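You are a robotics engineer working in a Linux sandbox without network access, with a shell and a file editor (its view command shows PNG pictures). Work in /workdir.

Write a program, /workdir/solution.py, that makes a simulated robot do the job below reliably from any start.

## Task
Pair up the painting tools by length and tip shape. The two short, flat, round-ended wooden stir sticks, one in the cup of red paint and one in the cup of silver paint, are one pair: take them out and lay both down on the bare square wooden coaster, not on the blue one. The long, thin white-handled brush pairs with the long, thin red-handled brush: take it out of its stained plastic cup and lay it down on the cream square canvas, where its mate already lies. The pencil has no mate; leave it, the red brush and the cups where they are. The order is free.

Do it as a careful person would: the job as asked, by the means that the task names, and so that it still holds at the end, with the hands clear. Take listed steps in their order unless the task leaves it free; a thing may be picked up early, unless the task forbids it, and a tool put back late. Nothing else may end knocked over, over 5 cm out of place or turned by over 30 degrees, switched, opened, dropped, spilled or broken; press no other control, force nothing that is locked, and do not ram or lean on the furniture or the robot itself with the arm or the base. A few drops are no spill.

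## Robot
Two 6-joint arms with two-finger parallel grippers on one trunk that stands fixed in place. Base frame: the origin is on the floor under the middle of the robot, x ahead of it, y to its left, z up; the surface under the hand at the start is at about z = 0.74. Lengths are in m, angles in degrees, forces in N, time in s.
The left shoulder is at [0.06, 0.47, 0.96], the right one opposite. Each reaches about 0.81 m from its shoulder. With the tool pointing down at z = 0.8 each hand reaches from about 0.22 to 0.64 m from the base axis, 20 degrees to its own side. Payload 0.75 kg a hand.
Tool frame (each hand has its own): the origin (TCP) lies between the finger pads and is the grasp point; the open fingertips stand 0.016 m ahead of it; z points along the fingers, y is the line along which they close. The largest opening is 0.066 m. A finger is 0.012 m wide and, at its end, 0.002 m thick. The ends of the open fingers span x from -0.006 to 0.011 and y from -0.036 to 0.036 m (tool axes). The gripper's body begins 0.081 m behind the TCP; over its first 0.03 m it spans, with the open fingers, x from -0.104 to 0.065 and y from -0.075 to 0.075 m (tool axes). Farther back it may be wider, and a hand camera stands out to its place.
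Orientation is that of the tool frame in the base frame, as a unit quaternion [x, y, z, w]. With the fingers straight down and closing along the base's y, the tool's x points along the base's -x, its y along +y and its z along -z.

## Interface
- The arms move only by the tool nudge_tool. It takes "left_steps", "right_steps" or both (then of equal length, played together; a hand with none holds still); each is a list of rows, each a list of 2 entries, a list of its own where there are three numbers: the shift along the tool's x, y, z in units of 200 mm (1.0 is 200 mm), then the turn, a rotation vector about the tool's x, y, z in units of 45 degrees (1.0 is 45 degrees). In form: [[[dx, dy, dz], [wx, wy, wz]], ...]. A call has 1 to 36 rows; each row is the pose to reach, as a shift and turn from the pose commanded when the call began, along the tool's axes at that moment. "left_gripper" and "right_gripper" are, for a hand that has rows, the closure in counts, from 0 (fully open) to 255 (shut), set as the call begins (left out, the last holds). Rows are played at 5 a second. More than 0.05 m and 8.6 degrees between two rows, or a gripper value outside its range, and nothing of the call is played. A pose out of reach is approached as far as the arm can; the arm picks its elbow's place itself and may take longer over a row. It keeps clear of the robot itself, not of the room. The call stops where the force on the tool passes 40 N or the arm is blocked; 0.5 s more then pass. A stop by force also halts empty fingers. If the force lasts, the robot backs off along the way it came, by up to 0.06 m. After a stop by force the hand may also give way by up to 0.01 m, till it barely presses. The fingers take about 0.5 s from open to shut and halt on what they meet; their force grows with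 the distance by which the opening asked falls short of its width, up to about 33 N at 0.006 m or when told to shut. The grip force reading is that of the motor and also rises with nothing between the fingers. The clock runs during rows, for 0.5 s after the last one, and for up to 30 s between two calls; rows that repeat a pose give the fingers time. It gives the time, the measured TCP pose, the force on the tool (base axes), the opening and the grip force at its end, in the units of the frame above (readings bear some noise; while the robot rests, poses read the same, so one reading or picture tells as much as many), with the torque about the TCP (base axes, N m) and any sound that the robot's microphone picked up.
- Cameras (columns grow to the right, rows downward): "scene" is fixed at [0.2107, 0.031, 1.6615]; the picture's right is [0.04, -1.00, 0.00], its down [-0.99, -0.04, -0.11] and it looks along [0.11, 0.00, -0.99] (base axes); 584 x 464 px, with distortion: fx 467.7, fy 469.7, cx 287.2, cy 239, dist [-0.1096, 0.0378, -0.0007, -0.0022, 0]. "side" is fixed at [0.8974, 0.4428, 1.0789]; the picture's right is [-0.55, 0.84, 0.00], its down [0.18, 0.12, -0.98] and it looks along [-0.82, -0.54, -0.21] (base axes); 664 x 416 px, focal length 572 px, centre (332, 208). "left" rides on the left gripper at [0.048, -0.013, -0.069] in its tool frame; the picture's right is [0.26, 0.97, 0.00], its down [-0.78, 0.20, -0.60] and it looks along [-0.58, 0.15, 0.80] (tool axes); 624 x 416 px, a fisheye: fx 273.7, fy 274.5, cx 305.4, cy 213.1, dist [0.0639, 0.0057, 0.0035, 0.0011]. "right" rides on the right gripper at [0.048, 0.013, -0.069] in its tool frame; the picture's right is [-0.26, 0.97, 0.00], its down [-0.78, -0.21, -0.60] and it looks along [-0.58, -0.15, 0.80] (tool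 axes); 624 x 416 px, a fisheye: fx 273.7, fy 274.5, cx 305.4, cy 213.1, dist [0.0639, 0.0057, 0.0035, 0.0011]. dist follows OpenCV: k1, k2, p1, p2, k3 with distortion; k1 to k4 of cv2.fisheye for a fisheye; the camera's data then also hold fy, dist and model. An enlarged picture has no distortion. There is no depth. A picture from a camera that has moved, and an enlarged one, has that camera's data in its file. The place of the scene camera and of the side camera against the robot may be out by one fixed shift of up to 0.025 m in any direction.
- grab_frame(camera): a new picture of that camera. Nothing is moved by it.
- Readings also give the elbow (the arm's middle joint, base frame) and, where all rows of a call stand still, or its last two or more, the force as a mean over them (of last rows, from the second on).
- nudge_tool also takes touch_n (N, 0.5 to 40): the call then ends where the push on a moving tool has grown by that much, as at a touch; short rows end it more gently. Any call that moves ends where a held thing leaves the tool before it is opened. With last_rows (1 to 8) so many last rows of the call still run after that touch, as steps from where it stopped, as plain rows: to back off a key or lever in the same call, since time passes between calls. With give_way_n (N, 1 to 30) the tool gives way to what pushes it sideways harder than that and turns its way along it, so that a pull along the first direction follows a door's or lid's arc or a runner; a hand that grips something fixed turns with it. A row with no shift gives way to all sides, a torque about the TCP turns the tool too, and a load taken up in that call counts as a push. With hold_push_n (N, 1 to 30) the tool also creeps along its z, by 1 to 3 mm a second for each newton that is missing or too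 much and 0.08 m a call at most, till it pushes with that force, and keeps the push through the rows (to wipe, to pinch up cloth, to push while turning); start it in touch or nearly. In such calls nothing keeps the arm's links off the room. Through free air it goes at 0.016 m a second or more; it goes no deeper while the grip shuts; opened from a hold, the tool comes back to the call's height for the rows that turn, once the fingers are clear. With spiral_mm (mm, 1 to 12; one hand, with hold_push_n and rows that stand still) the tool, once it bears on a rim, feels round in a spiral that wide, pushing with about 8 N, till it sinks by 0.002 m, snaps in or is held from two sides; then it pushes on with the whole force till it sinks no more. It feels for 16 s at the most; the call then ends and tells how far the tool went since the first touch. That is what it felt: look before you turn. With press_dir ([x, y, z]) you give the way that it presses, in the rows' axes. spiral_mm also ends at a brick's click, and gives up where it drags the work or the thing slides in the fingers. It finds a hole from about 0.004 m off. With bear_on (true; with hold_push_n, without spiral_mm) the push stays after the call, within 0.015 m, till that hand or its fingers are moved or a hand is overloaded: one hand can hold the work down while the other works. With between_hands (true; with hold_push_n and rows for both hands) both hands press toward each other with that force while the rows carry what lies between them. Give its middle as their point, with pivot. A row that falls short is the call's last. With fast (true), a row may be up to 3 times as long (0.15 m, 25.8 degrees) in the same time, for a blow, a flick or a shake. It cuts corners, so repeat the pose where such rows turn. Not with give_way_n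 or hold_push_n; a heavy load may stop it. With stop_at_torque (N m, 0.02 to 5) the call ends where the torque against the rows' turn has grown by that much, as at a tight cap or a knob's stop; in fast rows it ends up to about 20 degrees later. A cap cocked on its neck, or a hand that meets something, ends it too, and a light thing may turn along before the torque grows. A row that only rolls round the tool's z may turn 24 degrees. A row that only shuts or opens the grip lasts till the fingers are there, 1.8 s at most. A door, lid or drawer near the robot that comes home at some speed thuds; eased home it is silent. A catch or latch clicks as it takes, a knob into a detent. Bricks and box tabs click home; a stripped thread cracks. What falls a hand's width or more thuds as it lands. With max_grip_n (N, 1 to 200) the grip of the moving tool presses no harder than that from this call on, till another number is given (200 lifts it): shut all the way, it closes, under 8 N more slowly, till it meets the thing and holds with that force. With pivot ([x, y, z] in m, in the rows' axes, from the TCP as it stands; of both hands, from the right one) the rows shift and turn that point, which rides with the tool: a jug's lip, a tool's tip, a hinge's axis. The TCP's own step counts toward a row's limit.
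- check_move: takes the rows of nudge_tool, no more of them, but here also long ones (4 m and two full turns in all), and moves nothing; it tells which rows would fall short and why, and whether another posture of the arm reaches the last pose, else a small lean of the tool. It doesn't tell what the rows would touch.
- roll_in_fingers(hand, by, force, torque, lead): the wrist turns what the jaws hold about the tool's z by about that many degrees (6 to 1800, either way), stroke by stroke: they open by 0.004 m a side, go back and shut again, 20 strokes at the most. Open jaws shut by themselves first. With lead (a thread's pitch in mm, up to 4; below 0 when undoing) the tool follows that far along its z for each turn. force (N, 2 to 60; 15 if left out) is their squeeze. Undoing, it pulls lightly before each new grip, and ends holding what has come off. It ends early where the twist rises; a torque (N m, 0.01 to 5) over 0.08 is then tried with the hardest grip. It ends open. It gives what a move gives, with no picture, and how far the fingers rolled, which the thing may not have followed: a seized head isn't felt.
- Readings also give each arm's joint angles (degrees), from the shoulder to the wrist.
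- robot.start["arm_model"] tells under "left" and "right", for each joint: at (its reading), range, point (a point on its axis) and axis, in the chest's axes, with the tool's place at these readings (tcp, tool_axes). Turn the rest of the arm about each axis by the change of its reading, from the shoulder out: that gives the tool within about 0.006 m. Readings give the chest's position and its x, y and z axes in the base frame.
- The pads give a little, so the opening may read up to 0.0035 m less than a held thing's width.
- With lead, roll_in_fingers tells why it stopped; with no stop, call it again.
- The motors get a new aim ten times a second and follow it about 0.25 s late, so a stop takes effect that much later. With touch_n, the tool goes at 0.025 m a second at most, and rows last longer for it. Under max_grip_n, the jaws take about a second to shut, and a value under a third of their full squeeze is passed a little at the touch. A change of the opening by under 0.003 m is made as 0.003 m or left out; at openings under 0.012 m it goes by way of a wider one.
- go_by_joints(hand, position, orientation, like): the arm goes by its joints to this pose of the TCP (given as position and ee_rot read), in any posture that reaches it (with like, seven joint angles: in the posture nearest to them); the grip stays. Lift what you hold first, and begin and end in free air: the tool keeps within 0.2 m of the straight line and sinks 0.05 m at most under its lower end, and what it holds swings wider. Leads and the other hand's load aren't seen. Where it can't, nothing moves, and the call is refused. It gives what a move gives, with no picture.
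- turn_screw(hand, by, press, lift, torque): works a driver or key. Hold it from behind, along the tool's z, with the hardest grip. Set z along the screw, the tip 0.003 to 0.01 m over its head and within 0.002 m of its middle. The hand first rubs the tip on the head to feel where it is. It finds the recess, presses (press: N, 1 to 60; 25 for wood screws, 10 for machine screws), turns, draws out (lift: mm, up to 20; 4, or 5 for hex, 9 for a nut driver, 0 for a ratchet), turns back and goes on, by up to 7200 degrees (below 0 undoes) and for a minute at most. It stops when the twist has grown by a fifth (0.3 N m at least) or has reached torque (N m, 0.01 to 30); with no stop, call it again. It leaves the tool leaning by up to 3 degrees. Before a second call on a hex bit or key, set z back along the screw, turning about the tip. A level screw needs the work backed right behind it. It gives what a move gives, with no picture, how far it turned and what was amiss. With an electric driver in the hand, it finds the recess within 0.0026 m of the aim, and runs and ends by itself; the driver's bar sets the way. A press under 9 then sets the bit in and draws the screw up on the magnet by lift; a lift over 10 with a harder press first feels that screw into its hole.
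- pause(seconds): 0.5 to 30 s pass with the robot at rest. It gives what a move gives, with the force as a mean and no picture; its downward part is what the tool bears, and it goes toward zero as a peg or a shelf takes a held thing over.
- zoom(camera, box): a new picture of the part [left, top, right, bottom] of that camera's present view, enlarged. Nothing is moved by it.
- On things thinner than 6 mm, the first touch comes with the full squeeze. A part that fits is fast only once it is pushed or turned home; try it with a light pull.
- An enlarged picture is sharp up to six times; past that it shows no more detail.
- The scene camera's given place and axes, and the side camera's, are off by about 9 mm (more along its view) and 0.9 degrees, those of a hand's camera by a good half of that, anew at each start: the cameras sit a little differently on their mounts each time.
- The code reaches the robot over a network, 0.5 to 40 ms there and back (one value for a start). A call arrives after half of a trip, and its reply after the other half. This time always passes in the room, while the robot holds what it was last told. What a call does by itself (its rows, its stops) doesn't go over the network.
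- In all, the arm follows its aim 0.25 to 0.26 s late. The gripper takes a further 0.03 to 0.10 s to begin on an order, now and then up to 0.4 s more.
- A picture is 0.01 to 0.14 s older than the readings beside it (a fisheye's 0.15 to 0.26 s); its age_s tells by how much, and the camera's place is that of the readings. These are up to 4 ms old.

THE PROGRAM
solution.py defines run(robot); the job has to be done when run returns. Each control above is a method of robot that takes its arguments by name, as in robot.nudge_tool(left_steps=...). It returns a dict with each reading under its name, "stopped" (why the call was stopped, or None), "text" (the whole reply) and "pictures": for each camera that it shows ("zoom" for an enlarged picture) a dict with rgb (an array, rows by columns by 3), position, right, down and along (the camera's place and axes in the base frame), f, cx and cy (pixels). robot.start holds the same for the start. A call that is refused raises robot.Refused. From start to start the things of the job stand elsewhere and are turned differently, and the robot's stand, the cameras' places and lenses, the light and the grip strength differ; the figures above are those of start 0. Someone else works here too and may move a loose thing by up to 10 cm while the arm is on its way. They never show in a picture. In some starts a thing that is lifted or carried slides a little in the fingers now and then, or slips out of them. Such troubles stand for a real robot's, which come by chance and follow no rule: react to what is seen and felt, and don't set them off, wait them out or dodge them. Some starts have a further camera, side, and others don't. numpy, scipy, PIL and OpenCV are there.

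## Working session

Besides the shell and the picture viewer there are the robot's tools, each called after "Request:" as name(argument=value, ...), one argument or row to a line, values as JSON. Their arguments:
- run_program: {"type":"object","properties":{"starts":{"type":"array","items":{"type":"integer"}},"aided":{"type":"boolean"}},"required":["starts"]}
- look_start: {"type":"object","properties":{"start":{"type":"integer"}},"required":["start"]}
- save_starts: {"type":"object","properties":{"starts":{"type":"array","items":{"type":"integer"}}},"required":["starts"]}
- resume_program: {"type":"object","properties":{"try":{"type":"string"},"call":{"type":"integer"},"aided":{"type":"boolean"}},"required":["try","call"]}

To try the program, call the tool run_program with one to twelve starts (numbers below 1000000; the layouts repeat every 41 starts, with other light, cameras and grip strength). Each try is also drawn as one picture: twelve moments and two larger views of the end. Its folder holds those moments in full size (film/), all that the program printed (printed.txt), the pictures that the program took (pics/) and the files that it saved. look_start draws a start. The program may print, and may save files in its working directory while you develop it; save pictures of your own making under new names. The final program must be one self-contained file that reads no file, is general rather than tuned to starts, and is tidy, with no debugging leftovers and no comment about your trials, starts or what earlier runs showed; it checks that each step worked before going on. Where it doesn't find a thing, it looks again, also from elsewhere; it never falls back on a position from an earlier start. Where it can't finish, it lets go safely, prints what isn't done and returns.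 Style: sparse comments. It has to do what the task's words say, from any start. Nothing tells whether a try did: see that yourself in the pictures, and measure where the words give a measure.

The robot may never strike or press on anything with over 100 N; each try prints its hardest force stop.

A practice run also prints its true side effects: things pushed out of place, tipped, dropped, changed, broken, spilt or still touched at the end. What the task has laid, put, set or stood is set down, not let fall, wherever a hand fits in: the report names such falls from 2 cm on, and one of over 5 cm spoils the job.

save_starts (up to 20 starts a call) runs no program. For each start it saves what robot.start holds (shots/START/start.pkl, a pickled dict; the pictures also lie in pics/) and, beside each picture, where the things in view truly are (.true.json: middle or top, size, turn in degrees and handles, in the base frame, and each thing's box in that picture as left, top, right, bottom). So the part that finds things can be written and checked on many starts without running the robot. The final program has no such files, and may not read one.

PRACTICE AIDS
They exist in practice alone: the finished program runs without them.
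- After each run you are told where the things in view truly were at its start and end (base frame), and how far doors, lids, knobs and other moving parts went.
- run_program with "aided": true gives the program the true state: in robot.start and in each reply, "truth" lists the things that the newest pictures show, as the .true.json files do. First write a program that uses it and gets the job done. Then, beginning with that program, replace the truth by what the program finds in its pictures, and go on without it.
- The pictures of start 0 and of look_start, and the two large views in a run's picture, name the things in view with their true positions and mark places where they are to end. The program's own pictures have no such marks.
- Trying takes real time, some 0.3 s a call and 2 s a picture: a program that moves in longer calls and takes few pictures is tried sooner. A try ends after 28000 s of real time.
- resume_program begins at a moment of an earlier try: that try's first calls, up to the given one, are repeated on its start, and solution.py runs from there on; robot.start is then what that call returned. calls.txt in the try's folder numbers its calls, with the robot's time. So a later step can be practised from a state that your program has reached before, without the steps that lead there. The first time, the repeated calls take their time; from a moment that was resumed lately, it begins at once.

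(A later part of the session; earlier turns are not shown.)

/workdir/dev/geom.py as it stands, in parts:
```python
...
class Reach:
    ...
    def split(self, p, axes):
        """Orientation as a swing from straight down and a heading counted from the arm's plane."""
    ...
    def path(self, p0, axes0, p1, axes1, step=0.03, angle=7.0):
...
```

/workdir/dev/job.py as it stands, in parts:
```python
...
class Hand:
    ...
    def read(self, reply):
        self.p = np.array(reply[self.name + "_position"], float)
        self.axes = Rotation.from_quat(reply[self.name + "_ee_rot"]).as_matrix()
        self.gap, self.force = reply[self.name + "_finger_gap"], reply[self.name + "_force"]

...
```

Request:
run_program(
  starts=[10,11,12,13,14,15],
)

```text
start 10: the program ran to its end; ended at 145 s after 94 calls; force stops 0; side effects: none; picture: runs/009_start10/film.png
truly, at the start (base frame, m): red stir stick middle [0.296, 0.039, 0.791], turned -45.0 degrees; square coaster middle [0.496, -0.013, 0.743], turned -127.0 degrees; silver stir stick middle [0.333, -0.127, 0.791], turned 11.0 degrees; art brush middle [0.504, 0.158, 0.814], turned 110.0 degrees; stretched canvas middle [0.31, 0.25, 0.758], turned -90.0 degrees; silver paint cup middle [0.33, -0.11, 0.768], turned -90.0 degrees; red paint cup middle [0.31, 0.05, 0.768], turned -30.0 degrees; pencil middle [0.3, -0.2, 0.744], turned -90.0 degrees; sponge middle [0.495, -0.225, 0.756]; craft brush middle [0.348, 0.25, 0.78], turned -90.0 degrees; stained cup middle [0.48, 0.15, 0.771], turned -90.0 degrees; sanding block middle [0.595, -0.225, 0.755], turned -86.0 degrees; gold paint flip lid middle [0.532, 0.346, 0.836], turned to -0.0 degrees (shut 0.0, open 150.0); gold paint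 cap middle [0.532, 0.346, 0.824], turned -1.0 degrees; gold paint bottle middle [0.532, 0.346, 0.784], turned -1.0 degrees; pearl paint flip lid middle [0.557, 0.402, 0.836], turned to -0.0 degrees (shut 0.0, open 150.0)
truly, at the end (base frame, m): red stir stick middle [0.493, -0.001, 0.747], turned -95.0 degrees; square coaster middle [0.495, -0.02, 0.743], turned -126.0 degrees; silver stir stick middle [0.503, -0.026, 0.747], turned -93.0 degrees; art brush middle [0.308, 0.199, 0.78], turned 95.0 degrees; stretched canvas middle [0.31, 0.251, 0.758], turned -90.0 degrees; black paint flip lid middle [0.455, -0.735, 0.836], turned to -0.0 degrees (shut 0.0, open 150.0); black paint cap middle [0.455, -0.735, 0.824], turned -115.0 degrees; white paint flip lid middle [0.501, -0.7, 0.836], turned to -0.0 degrees (shut 0.0, open 150.0); white paint cap middle [0.501, -0.7, 0.824], turned -101.0 degrees; blue paint flip lid middle [0.547, -0.665, 0.836], turned to -0.0 degrees (shut 0.0, open 150.0); black paint bottle middle [0.455, -0.735, 0.784], turned -115.0 degrees; blue paint cap middle [0.547, -0.665, 0.824], turned -87.0 degrees; kitchen scale tare button middle [0.458, -0.44, 0.759], slid to -0.0 (shut 0.0, open 0.002); white paint bottle middle [0.501, -0.7, 0.784], turned -101.0 degrees; round blank middle [0.505, -0.555, 0.743], turned -90.0 degrees; blue paint bottle middle [0.547, -0.665, 0.784], turned -87.0 degrees
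truly, parts that move: gold paint flip lid turns from 0 (shut) to 150 (open) degrees: -0 at the start, -0 to -0 on the way, -0 at the end; pearl paint flip lid turns from 0 (shut) to 150 (open) degrees: -0 at the start, -0 to -0 on the way, -0 at the end; black paint flip lid turns from 0 (shut) to 150 (open) degrees: -0 at the start, -0 to -0 on the way, -0 at the end; white paint flip lid turns from 0 (shut) to 150 (open) degrees: -0 at the start, -0 to -0 on the way, -0 at the end; blue paint flip lid turns from 0 (shut) to 150 (open) degrees: -0 at the start, -0 to -0 on the way, -0 at the end; kitchen scale tare button slides from 0 (shut) to 2 (open) mm: -0 at the start, -0 to -0 on the way, -0 at the end

start 11: the program ran to its end; ended at 145 s after 87 calls; force stops 0; side effects: none; picture: runs/009_start11/film.png
truly, at the start (base frame, m): red stir stick middle [0.296, -0.011, 0.791], turned -45.0 degrees; square coaster middle [0.501, -0.132, 0.743], turned -127.0 degrees; silver stir stick middle [0.333, -0.177, 0.791], turned 11.0 degrees; art brush middle [0.504, 0.108, 0.814], turned 110.0 degrees; stretched canvas middle [0.31, 0.2, 0.758], turned -90.0 degrees; craft brush middle [0.348, 0.2, 0.78], turned -90.0 degrees; red paint cup middle [0.31, 0.0, 0.768], turned -30.0 degrees; silver paint cup middle [0.33, -0.16, 0.768], turned -90.0 degrees; stained cup middle [0.48, 0.1, 0.771], turned -90.0 degrees; pencil middle [0.3, -0.25, 0.744], turned -90.0 degrees; gold paint flip lid middle [0.532, 0.296, 0.836], turned to -0.0 degrees (shut 0.0, open 150.0); gold paint cap middle [0.532, 0.296, 0.824], turned -1.0 degrees; gold paint bottle middle [0.532, 0.296, 0.784], turned -1.0 degrees; sponge middle [0.495, -0.275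, 0.756]; pearl paint flip lid middle [0.557, 0.352, 0.836], turned to -0.0 degrees (shut 0.0, open 150.0)
truly, at the end (base frame, m): red stir stick middle [0.512, -0.12, 0.747], turned -122.0 degrees; square coaster middle [0.502, -0.129, 0.743], turned -128.0 degrees; silver stir stick middle [0.488, -0.133, 0.747], turned -123.0 degrees; art brush middle [0.293, 0.248, 0.78], turned 111.0 degrees; stretched canvas middle [0.31, 0.2, 0.758], turned -90.0 degrees; black paint flip lid middle [0.455, -0.785, 0.836], turned to -0.0 degrees (shut 0.0, open 150.0); black paint cap middle [0.455, -0.785, 0.824], turned -115.0 degrees; white paint flip lid middle [0.501, -0.75, 0.836], turned to -0.0 degrees (shut 0.0, open 150.0); kitchen scale tare button middle [0.458, -0.49, 0.759], slid to -0.0 (shut 0.0, open 0.002); white paint cap middle [0.501, -0.75, 0.824], turned -101.0 degrees; blue paint flip lid middle [0.547, -0.715, 0.836], turned to -0.0 degrees (shut 0.0, open 150.0); blue paint cap middle [0.547, -0.715, 0.824], turned -87.0 degrees; black paint bottle middle [0.455, -0.785, 0.784], turned -115.0 degrees; round blank middle [0.505, -0.605, 0.743], turned -90.0 degrees; white paint bottle middle [0.501, -0.75, 0.784], turned -101.0 degrees; blue paint bottle middle [0.547, -0.715, 0.784], turned -87.0 degrees
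truly, parts that move: gold paint flip lid turns from 0 (shut) to 150 (open) degrees: -0 at the start, -0 to -0 on the way, -0 at the end; pearl paint flip lid turns from 0 (shut) to 150 (open) degrees: -0 at the start, -0 to -0 on the way, -0 at the end; black paint flip lid turns from 0 (shut) to 150 (open) degrees: -0 at the start, -0 to -0 on the way, -0 at the end; kitchen scale tare button slides from 0 (shut) to 2 (open) mm: -0 at the start, -0 to -0 on the way, -0 at the end; white paint flip lid turns from 0 (shut) to 150 (open) degrees: -0 at the start, -0 to -0 on the way, -0 at the end; blue paint flip lid turns from 0 (shut) to 150 (open) degrees: -0 at the start, -0 to -0 on the way, -0 at the end

start 12: the program ran to its end; ended at 142 s after 91 calls; force stops 0; side effects: none; picture: runs/009_start12/film.png
truly, at the start (base frame, m): red stir stick middle [0.296, 0.039, 0.791], turned -45.0 degrees; square coaster middle [0.499, 0.035, 0.743], turned 167.0 degrees; silver stir stick middle [0.333, -0.127, 0.791], turned 11.0 degrees; art brush middle [0.504, 0.158, 0.814], turned 110.0 degrees; stretched canvas middle [0.31, 0.25, 0.758], turned -90.0 degrees; silver paint cup middle [0.33, -0.11, 0.768], turned -90.0 degrees; red paint cup middle [0.31, 0.05, 0.768], turned -30.0 degrees; craft brush middle [0.348, 0.25, 0.78], turned -90.0 degrees; pencil middle [0.3, -0.2, 0.744], turned -90.0 degrees; stained cup middle [0.48, 0.15, 0.771], turned -90.0 degrees; gold paint flip lid middle [0.532, 0.346, 0.836], turned to -0.0 degrees (shut 0.0, open 150.0); gold paint cap middle [0.532, 0.346, 0.824], turned -1.0 degrees; sponge middle [0.495, -0.225, 0.756]; gold paint bottle middle [0.532, 0.346, 0.784], turned -1.0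 degrees; pearl paint flip lid middle [0.557, 0.402, 0.836], turned to -0.0 degrees (shut 0.0, open 150.0); pearl paint cap middle [0.557, 0.402, 0.824], turned -5.0 degrees
truly, at the end (base frame, m): red stir stick middle [0.487, 0.05, 0.747], turned -72.0 degrees; square coaster middle [0.498, 0.03, 0.743], turned 167.0 degrees; silver stir stick middle [0.502, 0.016, 0.747], turned -68.0 degrees; art brush middle [0.314, 0.204, 0.78], turned 88.0 degrees; stretched canvas middle [0.31, 0.25, 0.758], turned -90.0 degrees; white paint flip lid middle [0.501, -0.7, 0.836], turned to -0.0 degrees (shut 0.0, open 150.0); white paint cap middle [0.501, -0.7, 0.824], turned -101.0 degrees; blue paint flip lid middle [0.547, -0.665, 0.836], turned to -0.0 degrees (shut 0.0, open 150.0); blue paint cap middle [0.547, -0.665, 0.824], turned -87.0 degrees; kitchen scale tare button middle [0.458, -0.44, 0.759], slid to -0.0 (shut 0.0, open 0.002); white paint bottle middle [0.501, -0.7, 0.784], turned -101.0 degrees; round blank middle [0.505, -0.555, 0.743], turned -90.0 degrees; blue paint bottle middle [0.547, -0.665, 0.784], turned -87.0 degrees; pearl paint flip lid middle [0.557, 0.402, 0.836], turned to -0.0 degrees (shut 0.0, open 150.0); pearl paint cap middle [0.557, 0.402, 0.824], turned -5.0 degrees; gold paint flip lid middle [0.532, 0.346, 0.836], turned to -0.0 degrees (shut 0.0, open 150.0)
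truly, parts that move: gold paint flip lid turns from 0 (shut) to 150 (open) degrees: -0 at the start, -0 to -0 on the way, -0 at the end; pearl paint flip lid turns from 0 (shut) to 150 (open) degrees: -0 at the start, -0 to -0 on the way, -0 at the end; black paint flip lid turns from 0 (shut) to 150 (open) degrees: -0 at the start, -0 to -0 on the way, -0 at the end; white paint flip lid turns from 0 (shut) to 150 (open) degrees: -0 at the start, -0 to -0 on the way, -0 at the end; blue paint flip lid turns from 0 (shut) to 150 (open) degrees: -0 at the start, -0 to -0 on the way, -0 at the end; kitchen scale tare button slides from 0 (shut) to 2 (open) mm: -0 at the start, -0 to -0 on the way, -0 at the end

start 13: the program ran to its end; ended at 143 s after 91 calls; force stops 0; side effects: none; picture: runs/009_start13/film.png
truly, at the start (base frame, m): red stir stick middle [0.296, -0.011, 0.791], turned -45.0 degrees; square coaster middle [0.579, -0.06, 0.743], turned -34.0 degrees; silver stir stick middle [0.333, -0.177, 0.791], turned 11.0 degrees; art brush middle [0.504, 0.108, 0.814], turned 110.0 degrees; stretched canvas middle [0.31, 0.2, 0.758], turned -90.0 degrees; craft brush middle [0.348, 0.2, 0.78], turned -90.0 degrees; gold paint flip lid middle [0.532, 0.296, 0.836], turned to -0.0 degrees (shut 0.0, open 150.0); gold paint cap middle [0.532, 0.296, 0.824], turned -1.0 degrees; stained cup middle [0.48, 0.1, 0.771], turned -90.0 degrees; silver paint cup middle [0.33, -0.16, 0.768], turned -90.0 degrees; gold paint bottle middle [0.532, 0.296, 0.784], turned -1.0 degrees; pearl paint flip lid middle [0.557, 0.352, 0.836], turned to -0.0 degrees (shut 0.0, open 150.0); red paint cup middle [0.31, 0.0, 0.768], turned -30.0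 degrees; pearl paint cap middle [0.557, 0.352, 0.824], turned -5.0 degrees; pencil middle [0.3, -0.25, 0.744], turned -90.0 degrees; pearl paint bottle middle [0.557, 0.352, 0.784], turned -5.0 degrees
truly, at the end (base frame, m): red stir stick middle [0.577, -0.058, 0.747], turned -90.0 degrees; square coaster middle [0.576, -0.068, 0.743], turned -32.0 degrees; silver stir stick middle [0.579, -0.083, 0.747], turned -89.0 degrees; art brush middle [0.309, 0.256, 0.78], turned 109.0 degrees; stretched canvas middle [0.309, 0.202, 0.758], turned -90.0 degrees; black paint flip lid middle [0.455, -0.785, 0.836], turned to -0.0 degrees (shut 0.0, open 150.0); kitchen scale tare button middle [0.458, -0.49, 0.759], slid to -0.0 (shut 0.0, open 0.002); black paint cap middle [0.455, -0.785, 0.824], turned -115.0 degrees; white paint flip lid middle [0.501, -0.75, 0.836], turned to -0.0 degrees (shut 0.0, open 150.0); white paint cap middle [0.501, -0.75, 0.824], turned -101.0 degrees; blue paint flip lid middle [0.547, -0.715, 0.836], turned to -0.0 degrees (shut 0.0, open 150.0); blue paint cap middle [0.547, -0.715, 0.824], turned -87.0 degrees; round blank middle [0.505, -0.605, 0.743], turned -90.0 degrees; black paint bottle middle [0.455, -0.785, 0.784], turned -115.0 degrees; white paint bottle middle [0.501, -0.75, 0.784], turned -101.0 degrees; blue paint bottle middle [0.547, -0.715, 0.784], turned -87.0 degrees
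truly, parts that move: gold paint flip lid turns from 0 (shut) to 150 (open) degrees: -0 at the start, -0 to -0 on the way, -0 at the end; pearl paint flip lid turns from 0 (shut) to 150 (open) degrees: -0 at the start, -0 to -0 on the way, -0 at the end; black paint flip lid turns from 0 (shut) to 150 (open) degrees: -0 at the start, -0 to -0 on the way, -0 at the end; kitchen scale tare button slides from 0 (shut) to 2 (open) mm: -0 at the start, -0 to -0 on the way, -0 at the end; white paint flip lid turns from 0 (shut) to 150 (open) degrees: -0 at the start, -0 to -0 on the way, -0 at the end; blue paint flip lid turns from 0 (shut) to 150 (open) degrees: -0 at the start, -0 to -0 on the way, -0 at the end

start 14: the program ran to its end; ended at 146 s after 92 calls; force stops 0; side effects: none; picture: runs/009_start14/film.png
truly, at the start (base frame, m): red stir stick middle [0.346, 0.039, 0.791], turned -45.0 degrees; square coaster middle [0.571, -0.049, 0.743], turned 42.0 degrees; silver stir stick middle [0.383, -0.127, 0.791], turned 11.0 degrees; art brush middle [0.554, 0.158, 0.814], turned 110.0 degrees; stretched canvas middle [0.36, 0.25, 0.758], turned -90.0 degrees; silver paint cup middle [0.38, -0.11, 0.768], turned -90.0 degrees; red paint cup middle [0.36, 0.05, 0.768], turned -30.0 degrees; pencil middle [0.35, -0.2, 0.744], turned -90.0 degrees; craft brush middle [0.398, 0.25, 0.78], turned -90.0 degrees; sponge middle [0.545, -0.225, 0.756]; stained cup middle [0.53, 0.15, 0.771], turned -90.0 degrees; gold paint flip lid middle [0.582, 0.346, 0.836], turned to -0.0 degrees (shut 0.0, open 150.0); gold paint cap middle [0.582, 0.346, 0.824], turned -1.0 degrees; pearl paint flip lid middle [0.607, 0.402, 0.836], turned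 to -0.0 degrees (shut 0.0, open 150.0); sanding block middle [0.645, -0.225, 0.755], turned -86.0 degrees; gold paint bottle middle [0.582, 0.346, 0.784], turned -1.0 degrees
truly, at the end (base frame, m): red stir stick middle [0.569, -0.041, 0.747], turned -73.0 degrees; square coaster middle [0.57, -0.057, 0.743], turned 43.0 degrees; silver stir stick middle [0.573, -0.066, 0.747], turned -73.0 degrees; art brush middle [0.365, 0.195, 0.78], turned 91.0 degrees; stretched canvas middle [0.359, 0.251, 0.758], turned -90.0 degrees; black paint flip lid middle [0.505, -0.735, 0.836], turned to -0.0 degrees (shut 0.0, open 150.0); black paint cap middle [0.505, -0.735, 0.824], turned -115.0 degrees; white paint flip lid middle [0.551, -0.7, 0.836], turned to -0.0 degrees (shut 0.0, open 150.0); white paint cap middle [0.551, -0.7, 0.824], turned -101.0 degrees; black paint bottle middle [0.505, -0.735, 0.784], turned -115.0 degrees; blue paint flip lid middle [0.597, -0.665, 0.836], turned to -0.0 degrees (shut 0.0, open 150.0); kitchen scale tare button middle [0.508, -0.44, 0.759], slid to -0.0 (shut 0.0, open 0.002); blue paint cap middle [0.597, -0.665, 0.824], turned -87.0 degrees; white paint bottle middle [0.551, -0.7, 0.784], turned -101.0 degrees; round blank middle [0.555, -0.555, 0.743], turned -90.0 degrees; blue paint bottle middle [0.597, -0.665, 0.784], turned -87.0 degrees
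truly, parts that move: gold paint flip lid turns from 0 (shut) to 150 (open) degrees: -0 at the start, -0 to -0 on the way, -0 at the end; pearl paint flip lid turns from 0 (shut) to 150 (open) degrees: -0 at the start, -0 to -0 on the way, -0 at the end; kitchen scale tare button slides from 0 (shut) to 2 (open) mm: -0 at the start, -0 to -0 on the way, -0 at the end; black paint flip lid turns from 0 (shut) to 150 (open) degrees: -0 at the start, -0 to -0 on the way, -0 at the end; white paint flip lid turns from 0 (shut) to 150 (open) degrees: -0 at the start, -0 to -0 on the way, -0 at the end; blue paint flip lid turns from 0 (shut) to 150 (open) degrees: -0 at the start, -0 to -0 on the way, -0 at the end

start 15: the program ran to its end; ended at 139 s after 85 calls; force stops 0; side effects: none; picture: runs/009_start15/film.png
truly, at the start (base frame, m): red stir stick middle [0.346, 0.039, 0.791], turned -45.0 degrees; square coaster middle [0.593, -0.097, 0.743], turned 77.0 degrees; silver stir stick middle [0.383, -0.127, 0.791], turned 11.0 degrees; art brush middle [0.554, 0.158, 0.814], turned 110.0 degrees; stretched canvas middle [0.36, 0.25, 0.758], turned -90.0 degrees; craft brush middle [0.397, 0.25, 0.78], turned -90.0 degrees; red paint cup middle [0.36, 0.05, 0.768], turned -30.0 degrees; silver paint cup middle [0.38, -0.11, 0.768], turned -90.0 degrees; stained cup middle [0.53, 0.15, 0.771], turned -90.0 degrees; pencil middle [0.35, -0.2, 0.744], turned -90.0 degrees; gold paint flip lid middle [0.582, 0.346, 0.836], turned to -0.0 degrees (shut 0.0, open 150.0); gold paint cap middle [0.582, 0.346, 0.824], turned -1.0 degrees; gold paint bottle middle [0.582, 0.346, 0.784], turned -1.0 degrees; pearl paint flip lid middle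 [0.607, 0.402, 0.836], turned to -0.0 degrees (shut 0.0, open 150.0); pearl paint cap middle [0.607, 0.402, 0.824], turned -5.0 degrees; sponge middle [0.545, -0.225, 0.756]
truly, at the end (base frame, m): red stir stick middle [0.584, -0.094, 0.747], turned -89.0 degrees; square coaster middle [0.588, -0.097, 0.743], turned 79.0 degrees; silver stir stick middle [0.591, -0.116, 0.747], turned -88.0 degrees; art brush middle [0.356, 0.196, 0.78], turned 91.0 degrees; stretched canvas middle [0.36, 0.25, 0.758], turned -90.0 degrees; black paint flip lid middle [0.505, -0.735, 0.836], turned to -0.0 degrees (shut 0.0, open 150.0); black paint cap middle [0.505, -0.735, 0.824], turned -115.0 degrees; white paint flip lid middle [0.551, -0.7, 0.836], turned to -0.0 degrees (shut 0.0, open 150.0); white paint cap middle [0.551, -0.7, 0.824], turned -101.0 degrees; black paint bottle middle [0.505, -0.735, 0.784], turned -115.0 degrees; kitchen scale tare button middle [0.508, -0.44, 0.759], slid to -0.0 (shut 0.0, open 0.002); blue paint flip lid middle [0.597, -0.665, 0.836], turned to -0.0 degrees (shut 0.0, open 150.0); blue paint cap middle [0.597, -0.665, 0.824], turned -87.0 degrees; white paint bottle middle [0.551, -0.7, 0.784], turned -101.0 degrees; round blank middle [0.555, -0.555, 0.743], turned -90.0 degrees; blue paint bottle middle [0.597, -0.665, 0.784], turned -87.0 degrees
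truly, parts that move: gold paint flip lid turns from 0 (shut) to 150 (open) degrees: -0 at the start, -0 to -0 on the way, -0 at the end; pearl paint flip lid turns from 0 (shut) to 150 (open) degrees: -0 at the start, -0 to -0 on the way, -0 at the end; black paint flip lid turns from 0 (shut) to 150 (open) degrees: -0 at the start, -0 to -0 on the way, -0 at the end; white paint flip lid turns from 0 (shut) to 150 (open) degrees: -0 at the start, -0 to -0 on the way, -0 at the end; kitchen scale tare button slides from 0 (shut) to 2 (open) mm: -0 at the start, -0 to -0 on the way, -0 at the end; blue paint flip lid turns from 0 (shut) to 150 (open) degrees: -0 at the start, -0 to -0 on the way, -0 at the end
```

```bash
cd /workdir; cat > dev/sm.py <<'E'
import sys,glob,re,os
for d in sorted(glob.glob('/workdir/runs/'+sys.argv[1]+'*'),key=lambda d:(d.split('_start')[0],int(d.split('start')[-1]))):
    if not os.path.exists(d+'/log.txt'): print(d,'no log'); continue
    t=open(d+'/log.txt').read(); L=t.split('\n')
    plans=[' '.join(l.split()[1:2]+[x for x in l.split() if x in('left','right')])+' '+l.split()[-1][:4] for l in L if l.startswith('PLAN') and not l.startswith('PLAN lay')]
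    nums=lambda l:[float(x) for x in re.findall(r'-?\d+\.?\d*(?:e-?\d+)?',l)]
    dn=[round(nums(l)[2]) for l in L if l.startswith('down')]
    gr=['%.0f/%.0f'%(nums(l)[1]*1e3,nums(l)[3]*1e3) for l in L if l.startswith('gripped')]
    rf=[('-' if 'None' in l else '%.0f'%(nums(l)[0]**2+nums(l)[1]**2)**.5) for l in L if l.startswith('refound')]
    print(d.split('/')[-1],plans,'grip',*gr,'refound',*rf,'down',*dn,'surv',t.count('SEEN wooden'),'frames',t.count("grab_frame {'camera': 'scene'}"),'lying',t.count('lying?'),'|',open(d+'/printed.txt').read().strip().replace('\n',' | ')[:400],*[l[:200] for l in L if l.startswith('TEXT') and 'sound' in l])
E
python3 dev/sm.py 009
```

```text
009_start10 ['white left 0.42', 'silver right 0.46', 'red left 0.81'] grip 46/1 20/-1 20/2 refound 4 12 14 down -3 3 1 surv 4 frames 4 lying 0 | 
009_start11 ['white left 0.39', 'silver right 1.15', 'red right 1.20'] grip 50/2 18/-0 23/3 refound 8 10 7 down -5 3 2 surv 4 frames 4 lying 0 | 
009_start12 ['white left 0.45', 'silver right 0.40', 'red left 0.44'] grip 54/2 19/0 22/2 refound 10 3 9 down -2 1 1 surv 4 frames 4 lying 0 | 
009_start13 ['white left 0.39', 'silver right 1.98', 'red right 0.97'] grip 50/4 22/2 17/-4 refound 3 8 5 down -4 1 0 surv 4 frames 4 lying 0 | 
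009_start14 ['white left 0.60', 'silver right 4.51', 'red right 4.82'] grip 49/3 22/2 20/1 refound 6 4 3 down -5 1 3 surv 4 frames 4 lying 0 | 
009_start15 ['white left 0.50', 'silver right 3.97', 'red right 4.77'] grip 47/2 19/0 21/4 refound 8 6 9 down -5 3 1 surv 4 frames 4 lying 0 | 
```

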